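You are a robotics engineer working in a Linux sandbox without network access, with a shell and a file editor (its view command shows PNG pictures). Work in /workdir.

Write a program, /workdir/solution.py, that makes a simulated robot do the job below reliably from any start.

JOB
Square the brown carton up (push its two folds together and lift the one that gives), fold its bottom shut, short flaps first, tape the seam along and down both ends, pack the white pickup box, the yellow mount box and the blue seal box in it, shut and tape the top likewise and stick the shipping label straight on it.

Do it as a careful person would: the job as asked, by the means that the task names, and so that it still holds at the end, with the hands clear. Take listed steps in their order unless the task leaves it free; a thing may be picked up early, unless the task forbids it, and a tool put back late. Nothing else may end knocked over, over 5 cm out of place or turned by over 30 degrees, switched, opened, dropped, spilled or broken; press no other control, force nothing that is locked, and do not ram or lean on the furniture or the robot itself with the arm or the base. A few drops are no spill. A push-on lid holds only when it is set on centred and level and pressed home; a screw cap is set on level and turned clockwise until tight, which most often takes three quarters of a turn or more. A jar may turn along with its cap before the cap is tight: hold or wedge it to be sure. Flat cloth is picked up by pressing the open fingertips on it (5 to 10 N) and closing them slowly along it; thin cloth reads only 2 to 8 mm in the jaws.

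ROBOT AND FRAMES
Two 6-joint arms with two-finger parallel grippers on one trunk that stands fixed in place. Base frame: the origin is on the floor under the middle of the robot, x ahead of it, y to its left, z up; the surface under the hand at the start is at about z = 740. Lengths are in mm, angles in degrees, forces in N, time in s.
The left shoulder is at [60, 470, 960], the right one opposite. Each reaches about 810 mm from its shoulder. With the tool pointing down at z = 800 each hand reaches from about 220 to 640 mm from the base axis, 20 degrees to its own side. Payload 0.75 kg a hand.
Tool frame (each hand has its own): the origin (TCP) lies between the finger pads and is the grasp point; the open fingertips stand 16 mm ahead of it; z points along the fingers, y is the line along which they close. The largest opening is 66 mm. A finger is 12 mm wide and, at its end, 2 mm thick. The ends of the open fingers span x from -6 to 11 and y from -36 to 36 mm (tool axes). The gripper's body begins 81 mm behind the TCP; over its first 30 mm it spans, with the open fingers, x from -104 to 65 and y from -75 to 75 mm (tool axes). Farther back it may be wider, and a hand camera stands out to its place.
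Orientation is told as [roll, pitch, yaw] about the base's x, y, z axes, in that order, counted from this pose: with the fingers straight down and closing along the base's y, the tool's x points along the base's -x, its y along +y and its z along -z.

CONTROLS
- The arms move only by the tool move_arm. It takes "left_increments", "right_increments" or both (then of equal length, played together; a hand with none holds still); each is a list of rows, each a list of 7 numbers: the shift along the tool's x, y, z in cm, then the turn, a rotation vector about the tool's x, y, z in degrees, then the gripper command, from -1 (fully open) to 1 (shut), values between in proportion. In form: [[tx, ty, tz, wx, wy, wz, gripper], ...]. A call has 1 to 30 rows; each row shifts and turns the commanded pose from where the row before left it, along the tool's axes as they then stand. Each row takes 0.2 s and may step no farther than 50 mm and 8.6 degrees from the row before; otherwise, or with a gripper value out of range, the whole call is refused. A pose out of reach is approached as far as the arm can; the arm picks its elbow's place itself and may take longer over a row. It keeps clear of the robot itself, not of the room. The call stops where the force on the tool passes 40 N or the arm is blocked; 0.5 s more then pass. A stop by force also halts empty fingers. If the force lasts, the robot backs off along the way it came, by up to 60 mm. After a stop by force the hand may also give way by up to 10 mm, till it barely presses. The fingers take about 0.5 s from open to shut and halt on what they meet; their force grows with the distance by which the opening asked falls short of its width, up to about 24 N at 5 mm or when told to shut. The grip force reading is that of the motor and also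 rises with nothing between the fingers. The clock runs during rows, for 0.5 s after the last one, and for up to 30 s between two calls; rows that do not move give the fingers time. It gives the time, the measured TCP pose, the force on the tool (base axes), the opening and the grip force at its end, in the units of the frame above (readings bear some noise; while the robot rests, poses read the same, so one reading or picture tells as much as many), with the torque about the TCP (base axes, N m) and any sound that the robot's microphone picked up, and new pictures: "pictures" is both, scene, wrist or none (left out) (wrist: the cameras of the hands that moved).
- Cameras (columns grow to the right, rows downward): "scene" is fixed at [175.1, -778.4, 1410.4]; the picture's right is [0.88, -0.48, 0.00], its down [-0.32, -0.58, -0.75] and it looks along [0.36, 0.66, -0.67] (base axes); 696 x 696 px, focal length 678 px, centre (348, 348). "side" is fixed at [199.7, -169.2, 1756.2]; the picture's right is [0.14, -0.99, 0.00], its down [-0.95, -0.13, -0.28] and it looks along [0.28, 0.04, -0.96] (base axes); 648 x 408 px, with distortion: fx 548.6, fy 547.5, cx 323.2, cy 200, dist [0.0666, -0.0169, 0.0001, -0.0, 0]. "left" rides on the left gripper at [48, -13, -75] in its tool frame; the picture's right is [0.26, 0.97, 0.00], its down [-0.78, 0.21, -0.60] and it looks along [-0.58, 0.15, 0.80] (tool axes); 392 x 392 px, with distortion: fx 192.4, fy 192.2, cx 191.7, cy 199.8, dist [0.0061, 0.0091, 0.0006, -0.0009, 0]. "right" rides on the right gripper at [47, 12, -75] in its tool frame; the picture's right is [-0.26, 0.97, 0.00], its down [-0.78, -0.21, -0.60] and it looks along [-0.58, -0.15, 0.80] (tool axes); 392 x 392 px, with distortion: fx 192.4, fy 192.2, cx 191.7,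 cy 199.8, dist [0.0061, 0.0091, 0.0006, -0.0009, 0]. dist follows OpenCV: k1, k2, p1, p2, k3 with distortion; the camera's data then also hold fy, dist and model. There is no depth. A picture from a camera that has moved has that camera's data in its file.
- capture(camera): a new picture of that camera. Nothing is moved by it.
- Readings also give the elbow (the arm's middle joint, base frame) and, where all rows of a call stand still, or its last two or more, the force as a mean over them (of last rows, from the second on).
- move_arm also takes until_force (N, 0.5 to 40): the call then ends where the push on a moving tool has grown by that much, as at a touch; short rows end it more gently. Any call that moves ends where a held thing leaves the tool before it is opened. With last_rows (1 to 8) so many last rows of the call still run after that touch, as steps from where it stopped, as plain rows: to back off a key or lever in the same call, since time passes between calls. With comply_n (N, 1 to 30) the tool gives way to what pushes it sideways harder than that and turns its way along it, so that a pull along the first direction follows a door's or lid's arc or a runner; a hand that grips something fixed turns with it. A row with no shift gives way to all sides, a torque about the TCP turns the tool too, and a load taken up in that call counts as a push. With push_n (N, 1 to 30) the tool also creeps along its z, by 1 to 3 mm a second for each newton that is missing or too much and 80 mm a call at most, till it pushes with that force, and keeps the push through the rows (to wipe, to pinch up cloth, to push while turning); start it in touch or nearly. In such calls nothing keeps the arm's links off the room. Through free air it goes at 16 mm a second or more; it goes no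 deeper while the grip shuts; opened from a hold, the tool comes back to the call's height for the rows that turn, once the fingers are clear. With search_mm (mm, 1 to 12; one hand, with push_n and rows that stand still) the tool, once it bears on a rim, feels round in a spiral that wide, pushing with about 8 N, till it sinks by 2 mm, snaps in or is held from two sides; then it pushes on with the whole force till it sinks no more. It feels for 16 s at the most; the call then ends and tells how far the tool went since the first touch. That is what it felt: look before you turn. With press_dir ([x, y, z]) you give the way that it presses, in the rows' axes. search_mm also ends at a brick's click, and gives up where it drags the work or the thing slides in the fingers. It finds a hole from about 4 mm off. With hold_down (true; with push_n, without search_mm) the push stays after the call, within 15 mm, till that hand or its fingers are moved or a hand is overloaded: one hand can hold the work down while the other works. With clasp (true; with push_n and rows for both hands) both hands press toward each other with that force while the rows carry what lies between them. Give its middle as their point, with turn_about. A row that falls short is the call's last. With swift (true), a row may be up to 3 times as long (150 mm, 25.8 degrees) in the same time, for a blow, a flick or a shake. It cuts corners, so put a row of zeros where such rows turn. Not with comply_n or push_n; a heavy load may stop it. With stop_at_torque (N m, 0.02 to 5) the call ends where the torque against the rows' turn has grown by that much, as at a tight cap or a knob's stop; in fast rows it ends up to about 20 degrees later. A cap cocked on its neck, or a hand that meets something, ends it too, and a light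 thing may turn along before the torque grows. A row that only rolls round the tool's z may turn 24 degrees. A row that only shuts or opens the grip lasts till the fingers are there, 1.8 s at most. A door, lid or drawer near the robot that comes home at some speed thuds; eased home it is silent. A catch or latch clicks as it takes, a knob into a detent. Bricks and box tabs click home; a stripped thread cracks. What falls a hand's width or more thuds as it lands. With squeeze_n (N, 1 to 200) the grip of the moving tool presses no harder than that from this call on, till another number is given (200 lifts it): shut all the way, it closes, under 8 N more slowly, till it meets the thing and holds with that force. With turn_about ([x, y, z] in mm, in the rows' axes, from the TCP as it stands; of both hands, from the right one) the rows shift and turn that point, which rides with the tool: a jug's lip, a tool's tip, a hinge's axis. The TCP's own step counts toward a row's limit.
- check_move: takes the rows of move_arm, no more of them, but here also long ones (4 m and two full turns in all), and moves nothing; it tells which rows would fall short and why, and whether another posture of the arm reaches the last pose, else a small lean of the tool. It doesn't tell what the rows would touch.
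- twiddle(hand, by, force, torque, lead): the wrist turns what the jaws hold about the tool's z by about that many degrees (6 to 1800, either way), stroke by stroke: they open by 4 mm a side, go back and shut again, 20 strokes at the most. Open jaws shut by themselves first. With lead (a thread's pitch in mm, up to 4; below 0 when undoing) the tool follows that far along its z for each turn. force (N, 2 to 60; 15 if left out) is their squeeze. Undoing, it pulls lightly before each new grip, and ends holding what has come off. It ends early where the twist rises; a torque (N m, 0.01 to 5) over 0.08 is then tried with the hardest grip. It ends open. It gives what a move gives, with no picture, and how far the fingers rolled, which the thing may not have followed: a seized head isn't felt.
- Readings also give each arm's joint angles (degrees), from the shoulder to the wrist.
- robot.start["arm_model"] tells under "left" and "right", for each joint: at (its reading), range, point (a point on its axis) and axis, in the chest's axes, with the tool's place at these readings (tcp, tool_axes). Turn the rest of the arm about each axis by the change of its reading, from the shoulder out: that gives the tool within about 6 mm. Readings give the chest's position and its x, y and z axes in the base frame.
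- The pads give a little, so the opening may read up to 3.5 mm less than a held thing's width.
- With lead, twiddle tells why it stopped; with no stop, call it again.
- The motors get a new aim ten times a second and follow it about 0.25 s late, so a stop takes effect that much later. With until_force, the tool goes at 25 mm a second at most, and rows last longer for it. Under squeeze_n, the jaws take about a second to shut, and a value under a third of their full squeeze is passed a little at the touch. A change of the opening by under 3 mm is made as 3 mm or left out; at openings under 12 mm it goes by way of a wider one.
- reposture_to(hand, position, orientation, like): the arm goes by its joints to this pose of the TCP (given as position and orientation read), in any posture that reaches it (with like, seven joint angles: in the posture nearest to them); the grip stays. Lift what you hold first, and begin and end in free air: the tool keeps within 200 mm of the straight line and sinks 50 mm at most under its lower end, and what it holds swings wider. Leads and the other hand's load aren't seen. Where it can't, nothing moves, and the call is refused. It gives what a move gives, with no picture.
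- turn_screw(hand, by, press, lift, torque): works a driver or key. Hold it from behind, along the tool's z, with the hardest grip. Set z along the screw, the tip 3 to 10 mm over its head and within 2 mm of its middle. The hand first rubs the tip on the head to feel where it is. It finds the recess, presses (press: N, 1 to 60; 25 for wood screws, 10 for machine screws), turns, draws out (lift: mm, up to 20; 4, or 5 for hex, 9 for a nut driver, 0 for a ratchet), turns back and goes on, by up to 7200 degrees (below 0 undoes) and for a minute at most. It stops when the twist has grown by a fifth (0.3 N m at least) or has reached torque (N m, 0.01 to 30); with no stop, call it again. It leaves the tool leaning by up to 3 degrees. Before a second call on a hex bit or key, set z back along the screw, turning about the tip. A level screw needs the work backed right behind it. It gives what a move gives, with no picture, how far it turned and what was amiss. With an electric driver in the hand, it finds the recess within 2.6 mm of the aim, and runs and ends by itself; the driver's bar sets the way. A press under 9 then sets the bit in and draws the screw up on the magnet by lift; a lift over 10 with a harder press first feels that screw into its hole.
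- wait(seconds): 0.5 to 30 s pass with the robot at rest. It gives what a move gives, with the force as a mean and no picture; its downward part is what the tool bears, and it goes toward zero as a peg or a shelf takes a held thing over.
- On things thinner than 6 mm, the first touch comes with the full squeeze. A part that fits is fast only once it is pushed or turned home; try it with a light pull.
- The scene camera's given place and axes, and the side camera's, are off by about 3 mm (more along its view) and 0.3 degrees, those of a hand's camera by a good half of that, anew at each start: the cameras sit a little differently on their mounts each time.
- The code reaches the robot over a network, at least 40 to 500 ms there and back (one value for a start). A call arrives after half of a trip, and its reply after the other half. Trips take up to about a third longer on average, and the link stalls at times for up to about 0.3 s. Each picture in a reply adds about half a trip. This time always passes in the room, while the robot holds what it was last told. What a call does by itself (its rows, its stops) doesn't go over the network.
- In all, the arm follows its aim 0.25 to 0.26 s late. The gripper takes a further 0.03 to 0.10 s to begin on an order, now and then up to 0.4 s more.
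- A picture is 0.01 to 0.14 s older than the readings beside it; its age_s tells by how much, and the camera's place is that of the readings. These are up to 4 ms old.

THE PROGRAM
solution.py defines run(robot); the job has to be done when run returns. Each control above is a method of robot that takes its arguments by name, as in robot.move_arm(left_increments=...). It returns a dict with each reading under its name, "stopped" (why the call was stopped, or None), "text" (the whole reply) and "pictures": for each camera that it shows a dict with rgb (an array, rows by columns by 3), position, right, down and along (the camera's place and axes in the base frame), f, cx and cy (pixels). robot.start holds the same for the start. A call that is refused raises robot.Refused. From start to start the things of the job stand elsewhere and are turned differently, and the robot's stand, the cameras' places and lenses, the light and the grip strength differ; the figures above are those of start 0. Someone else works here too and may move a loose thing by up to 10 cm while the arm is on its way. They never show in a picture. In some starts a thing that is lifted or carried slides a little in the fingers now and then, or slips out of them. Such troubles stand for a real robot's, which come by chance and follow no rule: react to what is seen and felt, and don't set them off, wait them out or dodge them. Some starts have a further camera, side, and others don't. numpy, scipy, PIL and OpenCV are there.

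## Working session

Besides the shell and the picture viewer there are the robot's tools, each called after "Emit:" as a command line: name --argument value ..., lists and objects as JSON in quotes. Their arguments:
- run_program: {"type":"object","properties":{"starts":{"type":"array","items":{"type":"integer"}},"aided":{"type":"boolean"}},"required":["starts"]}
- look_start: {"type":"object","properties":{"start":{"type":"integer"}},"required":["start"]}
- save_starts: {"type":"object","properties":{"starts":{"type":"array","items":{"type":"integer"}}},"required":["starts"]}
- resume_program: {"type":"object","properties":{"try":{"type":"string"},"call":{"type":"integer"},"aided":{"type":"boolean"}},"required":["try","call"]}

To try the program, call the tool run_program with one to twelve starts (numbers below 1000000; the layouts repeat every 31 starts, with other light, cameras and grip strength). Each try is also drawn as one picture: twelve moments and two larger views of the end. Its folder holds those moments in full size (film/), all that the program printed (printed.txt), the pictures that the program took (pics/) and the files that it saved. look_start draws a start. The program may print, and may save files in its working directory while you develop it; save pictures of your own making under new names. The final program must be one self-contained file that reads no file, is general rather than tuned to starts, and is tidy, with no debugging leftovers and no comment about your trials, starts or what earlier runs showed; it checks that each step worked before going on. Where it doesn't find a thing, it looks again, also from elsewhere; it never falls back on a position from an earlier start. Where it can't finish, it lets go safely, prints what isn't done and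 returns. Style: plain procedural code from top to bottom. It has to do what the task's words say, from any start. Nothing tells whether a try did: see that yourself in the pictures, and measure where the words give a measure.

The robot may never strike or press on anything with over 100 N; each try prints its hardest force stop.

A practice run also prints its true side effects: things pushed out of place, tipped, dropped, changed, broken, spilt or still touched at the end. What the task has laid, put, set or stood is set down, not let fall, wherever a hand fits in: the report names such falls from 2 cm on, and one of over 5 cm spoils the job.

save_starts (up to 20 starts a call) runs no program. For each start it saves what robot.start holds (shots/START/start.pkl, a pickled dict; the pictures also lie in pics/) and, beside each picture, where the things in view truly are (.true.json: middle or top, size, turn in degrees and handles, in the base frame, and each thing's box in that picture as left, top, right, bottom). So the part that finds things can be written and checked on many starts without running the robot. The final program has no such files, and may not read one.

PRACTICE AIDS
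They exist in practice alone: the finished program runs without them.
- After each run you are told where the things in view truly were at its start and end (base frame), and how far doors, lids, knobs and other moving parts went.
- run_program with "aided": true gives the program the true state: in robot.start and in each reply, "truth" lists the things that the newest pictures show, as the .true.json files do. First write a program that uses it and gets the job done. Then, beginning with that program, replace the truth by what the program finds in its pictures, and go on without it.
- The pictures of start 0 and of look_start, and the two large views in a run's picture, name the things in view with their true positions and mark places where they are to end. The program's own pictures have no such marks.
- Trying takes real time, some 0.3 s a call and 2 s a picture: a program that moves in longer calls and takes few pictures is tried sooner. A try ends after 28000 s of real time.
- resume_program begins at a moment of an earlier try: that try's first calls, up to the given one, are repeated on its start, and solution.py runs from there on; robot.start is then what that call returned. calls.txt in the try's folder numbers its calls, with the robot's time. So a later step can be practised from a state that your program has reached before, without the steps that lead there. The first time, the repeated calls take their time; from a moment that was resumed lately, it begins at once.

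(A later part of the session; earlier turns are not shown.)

```bash
cd /workdir; ls; ls dev dev/p; wc -l dev/p/*.py; ls runs | tail -20
```

```text
bak
data
dev
pics
runs
shots
solution.py
start0
dev:
__pycache__
base.py
build.sh
cal.pkl
cal1.pkl
cal1.py
cal2.py
cal3.py
col.py
crop.py
dall
dry.py
dryrun.py
ds.py
ed.py
far.py
fr.py
full.py
grips.py
gun.py
h.py
kt.py
l
lay.py
layouts.pkl
mkds.py
mock.py
mont.py
mv.py
near.py
p
prog.py
sum.py
t_box.py
t_box2.py
t_cal.py
t_col.py
t_find.py
t_gun.py
t_loc.py
t_model.py
t_model2.py
tapef.py
top.py
tp.py
undef.py
views.py
vis.py

dev/p:
0_geometry.py
1_0motion.py
1a_shapes.py
2_vision.py
3_survey.py
4_handling.py
5_erect.py
6_flaps.py
7_tape.py
8_pack.py
9_run.py
   251 dev/p/0_geometry.py
   342 dev/p/1_0motion.py
    94 dev/p/1a_shapes.py
   219 dev/p/2_vision.py
   247 dev/p/3_survey.py
   162 dev/p/4_handling.py
   281 dev/p/5_erect.py
   220 dev/p/6_flaps.py
   159 dev/p/7_tape.py
   202 dev/p/8_pack.py
   111 dev/p/9_run.py
  2288 total
088_start23
088_start25
088_start26
088_start28
088_start30
088_start5
088_start7
089_start5
090_start13
090_start14
090_start16
090_start17
090_start18
090_start19
090_start22
090_start23
090_start27
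090_start29
090_start6
090_start7
```

```bash
cd /workdir; cat dev/p/0_geometry.py dev/p/1_0motion.py dev/p/1a_shapes.py
```

```text
"""Erects a flat carton, tapes its bottom, packs three boxes, tapes its top and labels it.

Lengths are in mm, angles in degrees and forces in N. Poses are 4x4 matrices in the base frame.
Everything is found with the two hand cameras, after the arms have been calibrated on the flat carton.
"""
import re
from contextlib import suppress
from itertools import product
from types import SimpleNamespace

import cv2
import numpy as np
from scipy.ndimage import gaussian_filter, map_coordinates
from scipy.spatial import cKDTree
from scipy.spatial.transform import Rotation


class Trouble(Exception):
    """A step did not work."""


class Dropped(Trouble):
    """A thing slipped out of the fingers."""


class OutOfSight(Trouble):
    """No camera can be brought to see a place."""


# ---------------------------------------------------------------- geometry

X, Y, Z = np.eye(3)


def sin(angle):
    return np.sin(np.radians(angle))


def cos(angle):
    return np.cos(np.radians(angle))


def wrap(angle, period=360):
    return (angle + period / 2) % period - period / 2


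def bearing(vector):
    return np.degrees(np.arctan2(vector[1], vector[0]))


def norm(vector):
    return float(np.linalg.norm(vector))


def unit(vector):
    return np.asarray(vector, float) / norm(vector)


def rx(angle):
    c, s = cos(angle), sin(angle)
    return np.array([[1, 0, 0], [0, c, -s], [0, s, c]])


def ry(angle):
    c, s = cos(angle), sin(angle)
    return np.array([[c, 0, s], [0, 1, 0], [-s, 0, c]])


def rz(angle):
    c, s = cos(angle), sin(angle)
    return np.array([[c, -s, 0], [s, c, 0], [0, 0, 1]])


def rotation(vector):
    return cv2.Rodrigues(np.radians(np.asarray(vector, float)))[0]


def rotation_vector(matrix):
    return Rotation.from_matrix(matrix).as_rotvec(degrees=True)


def axes(z, y):
    """The orientation with this z axis whose y axis is nearest to y."""
    z = unit(z)
    y = unit(y - z * np.dot(y, z))
    return np.column_stack([np.cross(y, z), y, z])


def pose(position=(0, 0, 0), orientation=np.eye(3)):
    matrix = np.eye(4)
    matrix[:3, :3], matrix[:3, 3] = orientation, position
    return matrix


def turned(orientation, about=(0, 0, 0)):
    return pose(about - orientation @ about, orientation)


def inverse(frame):
    return pose(-frame[:3, :3].T @ frame[:3, 3], frame[:3, :3].T)


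def shifted(frame, shift):
    return pose(frame[:3, 3] + shift, frame[:3, :3])


def apply(frame, points):
    return np.asarray(points, float) @ frame[:3, :3].T + frame[:3, 3]


def blend(a, b, share):
    turn = rotation_vector(a[:3, :3].T @ b[:3, :3])
    return pose(a[:3, 3] + (b[:3, 3] - a[:3, 3]) * share, a[:3, :3] @ rotation(turn * share))


def shares(count):
    return np.arange(1, count + 1) / count


# A solid is a cuboid, given as the pose of its middle and its half sizes.
CORNERS = np.array(list(product((-1, 1), repeat=3)), float)
EDGES = np.array([(a, b) for a in range(8) for b in range(a) if np.abs(CORNERS[a] - CORNERS[b]).sum() == 2])


def cuboid(low, high, frame=np.eye(4)):
    return frame @ pose(np.add(low, high) / 2), np.abs(np.subtract(high, low)) / 2


def placed(frame, solids):
    return [(frame @ middle, half) for middle, half in solids]


def corners(solids):
    return np.array([apply(middle, CORNERS * half) for middle, half in solids])


def wire(solids, spacing):
    """Points along the edges of the solids."""
    return np.vstack([np.linspace(box[a], box[b], int(norm(box[a] - box[b]) / spacing) + 2)
                      for box in corners(solids) for a, b in EDGES])


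def gap(points, solids):
    """The least distance of the points from the solids; below zero where one is inside."""
    least = 999.0
    for middle, half in solids:
        out = np.abs((points - middle[:3, 3]) @ middle[:3, :3]) - half
        least = min(least, (np.linalg.norm(np.maximum(out, 0), axis=1) + np.minimum(out.max(1), 0)).min())
    return least


# ---------------------------------------------------------------- the arms' build

LEFT, RIGHT = SIDES = ("left", "right")
OTHER = {LEFT: RIGHT, RIGHT: LEFT}
SIGN = {LEFT: -1, RIGHT: 1}
SHOULDER = {LEFT: np.array([60.0, 470, 960]), RIGHT: np.array([60.0, -470, 960])}
UPPER_ARM, FOREARM, HAND = np.array([60.0, 0, 300]), 300.0, 199.7
REACH = norm(UPPER_ARM) + FOREARM
LIMITS = np.array([[-175, 175], [-104, 70], [2, 178], [-175, 175], [-105, 126], [-175, 175]], float)
STIFFNESS = np.array([70, 230, 350, 55, 200, 10.0])  # N m per radian
HAND_WEIGHT = np.array([0, 8.5, 7.5, 4, 4, 0])  # the weight at the hand that each joint's motor does not allow for
FRICTION = np.array([0.05, 0.45, 0.25, 0.1, 0.1, 0.1])  # the angle by which each joint trails its aim
TOOL_AXES = np.array([[0, 0, 1.0], [0, 1, 0], [-1, 0, 0]])
DOWN = np.diag([-1.0, 1, -1])
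OPEN = 66.0
mounting = {side: np.eye(4) for side in SIDES}  # how far each arm stands off its nominal place

# Points of the hand, in the tool's frame.
TIP, PAD, TIP_EDGE = np.array([3.5, 0, 16]), np.array([3.5, 0, 10]), np.array([9.5, 0, 16])
HAND_BODY = np.vstack([
    wire([cuboid((-43, -75, -102), (27, 75, -81)), cuboid((36, -24, -95), (62, 24, -68)),
          cuboid((-123, -33, -137), (-60, 33, -93))], 10),
    wire([cuboid((-45, -32, -170), (28, 32, -102)), cuboid((-28, -28, -225), (28, 28, -170))], 28)])
FINGER = np.vstack([np.vstack([np.linspace(tip, (x, y, -50), 10), np.linspace((x, y, -58), (x, y, -74), 3)])
                    for tip, x, y in (((-2.5, 0, 16), -33, 0), ((9.5, 0, 16), 26, 0),
                                      ((-2.5, 2, 16), -33, 27), ((9.5, 2, 16), 26, 27))])


def hand_points(opening):
    finger = FINGER + Y * opening / 2
    return np.vstack([HAND_BODY, finger, finger * (1, -1, 1)])


def chain(side, joints):
    """The tool's pose, and a point on each joint's axis with that axis."""
    s = SIGN[side]
    waist = rz(s * joints[0])
    upper = waist @ ry(joints[1])
    fore = upper @ ry(joints[2] - 90)
    rolled = fore @ rx(s * joints[3])
    bent = rolled @ ry(joints[4])
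    elbow = SHOULDER[side] + upper @ UPPER_ARM
    wrist = elbow + FOREARM * fore[:, 0]
    tool = pose(wrist + HAND * bent[:, 0], bent @ rx(s * joints[5]) @ TOOL_AXES)
    points = np.array([SHOULDER[side], SHOULDER[side], elbow, wrist, wrist, wrist])
    spindles = np.array([s * Z, waist[:, 1], waist[:, 1], s * fore[:, 0], rolled[:, 1], s * bent[:, 0]])
    return mounting[side] @ tool, apply(mounting[side], points), spindles


def tool_pose(side, joints):
    return chain(side, joints)[0]


def joints_for(side, tool, near=None):
    """The joint angles for a tool pose, or None where it is too far away."""
    s, tool = SIGN[side], inverse(mounting[side]) @ tool
    wrist = apply(tool, -HAND * Z) - SHOULDER[side]
    out, span, upper = norm(wrist[:2]), norm(wrist), norm(UPPER_ARM)
    if span > REACH - 0.5:
        return None
    inner = np.degrees(np.arccos(min(1, (upper ** 2 + span ** 2 - FOREARM ** 2) / (2 * upper * span))))
    rise = bearing((out, wrist[2])) + inner
    shoulder = bearing(UPPER_ARM[::2]) - rise
    pitch = -bearing((out - upper * cos(rise), wrist[2] - upper * sin(rise)))
    m = (rz(bearing(wrist)) @ ry(pitch)).T @ tool[:3, :3] @ TOOL_AXES.T
    bend, roll, spin = np.degrees(np.arccos(np.clip(m[0, 0], -1, 1))), bearing((-m[2, 0], m[1, 0])), bearing(m[0, :0:-1])
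    both = [np.array([s * bearing(wrist), shoulder, pitch + 90 - shoulder,
                      s * wrap(roll + flip), way * bend, s * wrap(spin + flip)]) for flip, way in ((0, 1), (180, -1))]
    if near is None:
        return both[0] if abs(both[0][3]) < 125 else both[1]
    return min((near + wrap(joints - near) for joints in both), key=lambda joints: np.abs(joints - near).sum())


def margin(joints):
    """How far the joints are from their limits."""
    return -99.0 if joints is None else np.minimum(joints - LIMITS[:, 0], LIMITS[:, 1] - joints).min()


def aimed(point, z, y, at=TIP):
    """The tool pose with these z and y axes that puts the hand's point `at` on `point`."""
    orientation = axes(z, y)
    return pose(point - orientation @ at, orientation)


def leaning(point, tilt, towards, roll=0, at=TIP):
    """The tool pose that points `tilt` off straight down, at the bearing `towards`, with `at` on `point`."""
    orientation = rz(towards) @ ry(-tilt) @ DOWN @ rz(roll)
    return pose(point - orientation @ at, orientation)


def eased(side, tool, spare=12, most=64):
    """The pose, leant towards the shoulder about the fingertips as far as the reach needs."""
    tip = apply(tool, TIP)
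    hinge = np.cross(unit((tip - SHOULDER[side]) * (1, 1, 0)), Z)
    for angle in range(most):
        leant = turned(rotation(hinge * angle), tip) @ tool
        if norm(apply(inverse(mounting[side]) @ leant, -HAND * Z) - SHOULDER[side]) < REACH - spare:
            return leant
    return tool


# ---------------------------------------------------------------- moving the arms

TABLE = 740.0
FIXTURES = {"stand": cuboid((-420, -700, 735), (178, 700, 835)), "table": cuboid((-500, -1500, 640), (1500, 1500, TABLE))}
REST = np.array([5.0, -15, 85, 0, 100, 5])

# What is known of the arms and of the things on the table; run() fills these in.
world = SimpleNamespace(robot=None)
arms = {}
things = {}


def say(text):
    print(text, flush=True)


def take_readings(reply):
    for side, arm in arms.items():
        if side + "_position" in reply:
            turn = Rotation.from_euler("xyz", reply[side + "_orientation"], degrees=True).as_matrix()
            coarse = np.delete(reply[side + "_joint angles"], 2)
            fine = joints_for(side, mounting[side] @ pose(reply[side + "_position"], turn @ DOWN), coarse)
            arm.read = fine if fine is not None and np.abs(fine - coarse).max() < 1.5 else coarse
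            arm.opening = reply[side + "_opening"]
    return reply


def ask(control, **arguments):
    try:
        return take_readings(getattr(world.robot, control)(**arguments))
    except world.robot.Refused as why:
        raise Trouble(str(why)) from None


def check_grips():
    """Fingers that have shut on nothing have lost what they held; it lies about where the hand is."""
    for side, arm in arms.items():
        if arm.opening < arm.least:
            name = arm.held
            if name:
                things[name].frame = on_table(*place_of(tool_now(side) @ arm.hold))
            arm.held, arm.load, arm.least = None, None, -1
            raise Dropped(f"the {name or 'flap'} slipped out of the {side} hand")


def joints_now(side):
    return arms[side].read + arms[side].offset


def joints_aimed(side):
    return arms[side].sent + arms[side].offset


def tool_now(side):
    return tool_pose(side, joints_now(side))


def tool_aimed(side):
    return tool_pose(side, joints_aimed(side))


def posture_for(side, tool, later=()):
    """The posture for a pose, with the wrist turned so that the later poses keep the joints off their limits."""
    def room(joints):
        least = margin(joints)
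        for pose_ahead in later:
            joints = joints_for(side, eased(side, pose_ahead, 2), joints)
            least = min(least, margin(joints))
        return min(least, 25)

    joints = joints_for(side, tool)
    if joints is not None:
        joints = max(joints, wrap(joints * (1, 1, 1, 1, -1, 1) + (0, 0, 0, 180, 0, 180)), key=room)
    if margin(joints) < 0:
        raise Trouble(f"the {side} hand cannot reach {np.round(tool[:3, 3])}")
    return joints


def order_for(side, joints):
    """The pose to tell the robot for these readings of the joints."""
    return inverse(mounting[side]) @ tool_pose(side, joints)


def orders_for(side, poses):
    """What to tell the robot so that the hand goes through the poses, despite its sag and the joints' friction."""
    arm, orders = arms[side], []
    joints, way = arm.sent, arm.way
    for goal in poses:
        before, joints = joints, joints_for(side, eased(side, goal, 2, 15), joints + arm.offset)
        if joints is None or margin(joints - arm.offset) < -1.5:
            raise Trouble(f"the {side} hand cannot reach {np.round(goal[:3, 3])}")
        tool, points, spindles = chain(side, joints)
        torques = HAND_WEIGHT * (np.cross(spindles, apply(tool, -100 * Z) - points) @ Z)
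        if arm.held == GUN:
            torques += GUN_WEIGHT * (np.cross(spindles, apply(tool @ arm.hold, GUN_MIDDLE) - points) @ Z)
        joints = np.clip(joints - arm.offset, *(LIMITS + (0.2, -0.2)).T)
        way = np.clip(way + (joints - before) / 0.2, -1, 1)
        orders.append(order_for(side, joints + np.degrees(torques / 1000 / STIFFNESS) + way * FRICTION))
    return orders, joints, way


def apart(a, b, step, turn):
    return max(norm(b[:3, 3] - a[:3, 3]) / step, norm(rotation_vector(a[:3, :3].T @ b[:3, :3])) / turn)


def divided(stages, step, turn):
    """The stages from the second on, with as many between them as keeps the steps and turns this small."""
    return [{side: blend(a[side], b[side], share) for side in a} for a, b in zip(stages, stages[1:])
            for share in shares(int(max(apart(a[side], b[side], step, turn) for side in a)) + 1)]


def rows_for(side, orders):
    steps = [inverse(a[side]) @ b[side] for a, b in zip(orders, orders[1:])]
    return [[*(step[:3, 3] / 10).tolist(), *rotation_vector(step[:3, :3]).tolist(), 1 - 2 * arms[side].jaws / OPEN]
            for step in steps]


def move(*stages, step=30, turn=7, pause=0, **options):
    """Moves through the stages, each a pose for one hand or both, and gives what was heard on the way."""
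    sides, heard, done, shortfalls = list(stages[0]), "", 0, 0
    path = divided([{side: tool_aimed(side) for side in sides}, *stages], step, turn) + [stages[-1]] * pause
    plans = {side: orders_for(side, [stage[side] for stage in path]) for side in sides}
    orders = [{side: arms[side].told for side in sides}]
    orders += divided(orders + [{side: plans[side][0][k] for side in sides} for k in range(len(path))], 49, 8.4)
    while done < len(orders) - 1:
        part = orders[done:done + 31]
        reply = ask("move_arm", **{side + "_increments": rows_for(side, part) for side in sides}, **options)
        heard += str(reply.get("heard") or "")
        short = [int(re.search(r"\d+", text)[0]) for key, text in reply.items() if "out of reach" in key]
        shortfalls += bool(short)
        if reply["stopped"] or shortfalls > 4:
            stand_still(sides)
            check_grips()
            # Card that only lay between open fingers also counts as a held thing when it leaves them.
            if "held thing" not in (reply["stopped"] or ""):
                raise Trouble(reply["stopped"] or "a hand cannot follow its way")
            rest_of_path = path[min(nearest(path, tool_now) + 1, len(path) - 1):]
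            return heard + move(*rest_of_path, step=step + 1, turn=turn + 0.1, **options)
        if short:
            done += min(short) + nearest(part[min(short):], lambda side: order_for(side, arms[side].read))
            done = min(done + 1, len(orders) - 1)
            note("short", short, done, len(orders))
            for side in sides:
                restate(side, [order[side] for order in orders[:done + 1]])
        else:
            done += len(part) - 1
    for side in sides:
        arm = arms[side]
        arm.told, arm.way = orders[-1][side], plans[side][2]
        arm.sent = joints_for(side, tool_pose(side, plans[side][1]), arm.read)
    check_grips()
    return heard


def nearest(stages, pose_of):
    return int(np.argmin([sum(apart(pose_of(side), stage[side], 10, 3) for side in stage) for stage in stages]))


def stand_still(sides):
    """After a stop, the robot aims at where the hands are."""
    for side in sides:
        arm = arms[side]
        arm.sent, arm.told, arm.way = arm.read.copy(), order_for(side, arm.read), np.zeros(6)


def restate(side, orders=None):
    """Tells the robot the hand's aim outright: the last of the orders, in the posture that they lead to.

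    Steps that are added up let the aim wander, and can lose their way where the wrist is straight.
    """
    arm = arms[side]
    joints = arm.sent
    for order in orders or [arm.told]:
        joints = joints_for(side, eased(side, mounting[side] @ order, 1), joints)
    turn = Rotation.from_matrix(order[:3, :3] @ DOWN).as_euler("xyz", degrees=True)
    try:
        ask("reposture_to", hand=side, position=order[:3, 3].tolist(), orientation=turn.tolist(),
            like=np.insert(joints, 2, 0).tolist())
    except Trouble as why:
        note("restate refused", str(why)[:80])
        ask("wait", seconds=0.5)


def settle(goals, within=1.5, tries=2):
    """Takes out the sag and the friction by which the soft arms fall short of their aim."""
    for _ in range(tries):
        better = {}
        for side, goal in goals.items():
            joints = joints_for(side, goal, joints_now(side))
            if norm(goal[:3, 3] - tool_now(side)[:3, 3]) > within and joints is not None:
                better[side] = tool_pose(side, joints_aimed(side) + joints - joints_now(side))
        if better:
            move(better)


def near(goals, within):
    return all(norm(apply(goal, TIP) - apply(tool_now(side), TIP)) < within for side, goal in goals.items())


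def go(*stages, **options):
    move(*stages, **options)
    settle(stages[-1])


def pushing(side, tool, force, at=TIP):
    """The aim that makes the soft arm push with this force at the hand's point `at` when it stands at `tool`."""
    tool = eased(side, tool, 6, 15)
    joints = joints_for(side, tool, joints_aimed(side))
    if joints is None:
        raise Trouble(f"the {side} hand cannot reach {np.round(tool[:3, 3])}")
    _, points, spindles = chain(side, joints)
    torques = np.cross(spindles, apply(tool, at) - points) @ force / 1000
    return tool_pose(side, joints + np.degrees(torques / STIFFNESS))


def jaws(sides, opening, squeeze=200):
    for side in sides:
        arms[side].jaws, arms[side].least = float(np.clip(opening, 0, OPEN)), -1
    move({side: tool_aimed(side) for side in sides}, pause=2, squeeze_n=squeeze)


def grip(sides, width, squeeze=200):
    """Shuts the fingers, and tells whether they hold something about that wide."""
    jaws(sides, 0, squeeze)
    held = all(0.72 * width < arms[side].opening + 1.5 < width + 6 for side in sides)
    for side in sides if held else ():
        arms[side].least = max(arms[side].opening - 8, 0.8)
    return held


def raised(goals, height):
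    return {side: shifted(goal, height * Z) for side, goal in goals.items()}


def withdraw(sides, shift):
    move({side: eased(side, shifted(tool_aimed(side), shift), 2) for side in sides})


def obstacles(but=()):
    known = [solid for name, thing in things.items() if name not in but and thing.frame is not None
             for solid in placed(thing.frame, thing.solids)]
    return known + world.doubtful + [solid for name, solid in FIXTURES.items() if name not in but]


def arm_points(side, joints):
    """Points of the hand with its load, and points along the middle of the arm's links."""
    tool, points, _ = chain(side, joints)
    hand = hand_points(max(arms[side].opening, arms[side].jaws))
    if arms[side].load is not None:
        hand = np.vstack([hand, arms[side].load])
    return apply(tool, hand), np.vstack([np.linspace(points[2], points[3], 12), np.linspace(points[1], points[2], 8)])


def clearance(side, postures, solids, other=None):
    """The least room that the arm has in these postures, from the solids and from the other arm."""
    hand, links = (np.vstack(part) for part in zip(*(arm_points(side, joints) for joints in postures)))
    far_hand, far_links = map(cKDTree, arm_points(OTHER[side], joints_now(OTHER[side]) if other is None else other))
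    room = [gap(hand, solids), gap(links, solids) - 30]
    for tree, points, thickness in ((far_hand, hand, 0), (far_hand, links, 30), (far_links, hand, 30), (far_links, links, 60)):
        room.append(tree.query(points, distance_upper_bound=thickness + 60)[0].min() - thickness)
    return min(room)


def between(a, b):
    return [a + (b - a) * share for share in shares(int(np.abs(b - a).max() / 4.5) + 1)]


def room_for(stages, but=()):
    """The least room that the arms have in the stages, from their joints' limits and from everything known."""
    solids, least = obstacles(but), 999
    for stage in stages:
        postures = {side: joints_for(side, tool) for side, tool in stage.items()}
        least = min(least, *(4 * (margin(joints) - 3) for joints in postures.values()))
        if least < 0:
            break
        least = min(least, *(clearance(side, [joints], solids, postures.get(OTHER[side], REST))
                             for side, joints in postures.items()))
    return least


def travel(side, goal, but=(), want=25):
    """Takes a hand to a pose, or to a posture, by a way that keeps clear of everything known."""
    start, end = joints_aimed(side), goal if goal.ndim == 1 else posture_for(side, goal)
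    solids = obstacles(but)
    if clearance(side, [end], solids) < 2:
        raise Trouble(f"the {side} hand has no room where it is to go")
    want = min(want, clearance(side, [start, end], solids) - 2)

    def retreats(joints):
        tool = tool_pose(side, joints)
        back = unit((SHOULDER[side] - tool[:3, 3]) * (1, 1, 0))
        shifts = (60 * Z, 140 * Z, 90 * (back + Z), 200 * back + 130 * Z, 100 * back + 240 * Z, -70 * tool[:3, 2])
        vias = [joints_for(side, eased(side, shifted(tool, shift)), joints) for shift in shifts]
        return [[]] + [[via] for via in vias if margin(via) > 6]

    routes = [[start, *a, *middle, *b, end] for a in retreats(start) for b in retreats(end) for middle in ([], [REST])]
    known, best, most = {}, None, -999
    for route in sorted(routes, key=lambda r: np.abs(np.diff(r, axis=0)).max(1).sum()):
        room = 999
        for a, b in zip(route, route[1:]):
            if room > most:
                key = a.tobytes() + b.tobytes()
                if key not in known:
                    known[key] = clearance(side, between(a, b), solids)
                room = min(room, known[key])
        if room > most:
            best, most = route, room
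        if most >= want:
            break
    if most < min(want, 4):
        raise Trouble(f"the {side} hand finds no free way")
    move(*({side: tool_pose(side, joints)} for a, b in zip(best, best[1:]) for joints in between(a, b)), step=46, turn=8.2)
    restate(side)


def rest(*sides):
    for side in sides:
        if np.abs(joints_aimed(side) - REST).max() > 8:
            travel(side, REST)


def bring(stage, *later):
    """Takes both hands to their poses, with the wrists turned as suits the later stages, and the freer hand first."""
    postures = {side: posture_for(side, tool, [ahead[side] for ahead in later]) for side, tool in stage.items()}
    for side in sorted(stage, key=lambda side: -clearance(side, [postures[side]], [])):
        if clearance(side, [postures[side]], []) < 25:
            rest(OTHER[side])
        travel(side, postures[side])


def wake(robot):
    vars(world).update(robot=robot, packed=[], doubtful=[], home_of_gun=None, label="on its feeder")
    things.clear()
    for side in SIDES:
        mounting[side] = np.eye(4)
        arms[side] = SimpleNamespace(offset=np.zeros(6), held=None, load=None, jaws=OPEN, least=-1)
    take_readings(robot.start)
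    stand_still(SIDES)
    for side, arm in arms.items():
        arm.lens = arm.mount = inverse(tool_now(side)) @ camera_in(robot.start["pictures"][side])


# ---------------------------------------------------------------- the things' shapes

# The carton's own frame: x along the front wall, y towards the far end, z towards the back wall.
LONG, SHORT, FLAP, CARD = 220.0, 150.0, 75.0, 3.5
HINGE = {"front": 50.5, "right": 47.0, "back": 50.5, "left": 47.0}  # of a wall's flaps, from the wall's middle
OPEN_END, FAR_END = -1, 1  # the end that is being worked on, and the other one
FLAT = 2.0


def carton_shape(skew=90.0, flaps=None):
    """Walls and flaps; skew is the angle between the walls and flaps gives the angle of each (wall, end) that is bent."""
    across = SHORT * np.array([cos(skew), 0, sin(skew)])
    corner = -(across + LONG * X) / 2
    walls = {"front": (pose(corner), LONG), "right": (pose(corner + LONG * X, ry(-skew)), SHORT),
             "back": (pose(-corner, ry(180)), LONG), "left": (pose(corner + across, ry(180 - skew)), SHORT)}
    solids = []
    for name, (frame, length) in walls.items():
        solids.append(cuboid((0, -HINGE[name], -CARD), (length, HINGE[name], 0), frame))
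        for end in (OPEN_END, FAR_END):
            hinge = pose(end * HINGE[name] * Y, rx(end * (flaps or {}).get((name, end), 0)))
            solids.append(cuboid((3, 0, -CARD), (length - 3, end * FLAP, 0), frame @ hinge))
    return solids


def disc(centre, radius, low, high, slices=8):
    half = radius * np.array([cos(90 / slices), sin(90 / slices)])
    return [cuboid((*-half, low), (*half, high), pose((*centre, 0), rz(180 * k / slices))) for k in range(slices)]


def standing(size):
    return [cuboid((-size[0] / 2, -size[1] / 2, 0), (size[0] / 2, size[1] / 2, size[2]))]


def on_table(x, y, yaw):
    return pose((x, y, TABLE), rz(yaw))


def place_of(frame):
    return np.array([*frame[:2, 3], bearing(frame[:2, 0])])


def carton_frame(place, upright, solids):
    """The frame of a carton that lies on its front wall, or stands on its far end, at this x, y and yaw."""
    attitude = pose(orientation=rx(-90 * upright))
    return on_table(*place) @ shifted(attitude, -corners(placed(attitude, solids))[..., 2].min() * Z)


def set_carton(place=None):
    carton = things[CARTON]
    carton.solids = carton_shape(carton.skew, carton.flaps)
    carton.frame = carton_frame(place_of(carton.frame) if place is None else place, carton.upright, carton.solids)


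def carton_state(**changes):
    carton = things[CARTON]
    now = {"place": place_of(carton.frame), "upright": carton.upright, "skew": carton.skew, "flaps": dict(carton.flaps)}
    return SimpleNamespace(**{**now, **changes})


def solids_of(state):
    solids = carton_shape(state.skew, state.flaps)
    return placed(carton_frame(state.place, state.upright, solids), solids)


def foresee(*changes):
    """Notes the states in which the next action may leave the carton, besides the one that it is in."""
    things[CARTON].others = [carton_state(**change) for change in ({}, *changes)]


def foresee_flaps(*bends):
    foresee(*({"flaps": {**things[CARTON].flaps, **flaps}} for flaps in bends))


def is_shut(end):
    return things[CARTON].flaps.get(("front", end), 0) > 75


# All other things have their frame on the table, under their middle.
CARTON, GUN, FEEDER, LEAFLET = "brown carton", "tape gun", "label feeder", "leaflet"
BOXES = {"white box": (110, 40, 34), "yellow box": (85, 46, 40), "blue box": (56, 56, 30)}
FLAT_SHAPE = placed(pose((CARD + SHORT * sin(FLAT) / 2) * Z), carton_shape(FLAT))

LABEL = cuboid((-57, -38, 74.5), (57, 38, 75))
GUN_RED = disc((37, 7.5), 37.8, 52.5, 53.5) + [cuboid((-151, -31.5, 15), (-21.5, -9, 42))]
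GUN_WEIGHT, GUN_MIDDLE = 4.2, np.array([25, -5, 29])
ROLLER, ROLLER_RADIUS = np.array([141.5, -50.5, 29]), 12.0
SHAPES = {
    GUN: disc((37, 7.5), 55, 0, 58, 4) + [cuboid((-153, -31, 14), (-22, -9, 44)), cuboid((-45, -40, 0), (125, 0, 4)),
                                          cuboid((90, -45, 0), (135, -20, 56)), *disc(ROLLER[:2], ROLLER_RADIUS, 0, 56, 2)],
    FEEDER: [cuboid((-33, -60, 0), (85, 60, 75)), LABEL],
    LEAFLET: [cuboid((0, -212, 0), (110, 212, 325), pose(orientation=ry(35))), cuboid((0, -212, 0), (195, 212, 20))],
    **{name: standing(size) for name, size in BOXES.items()}}
```

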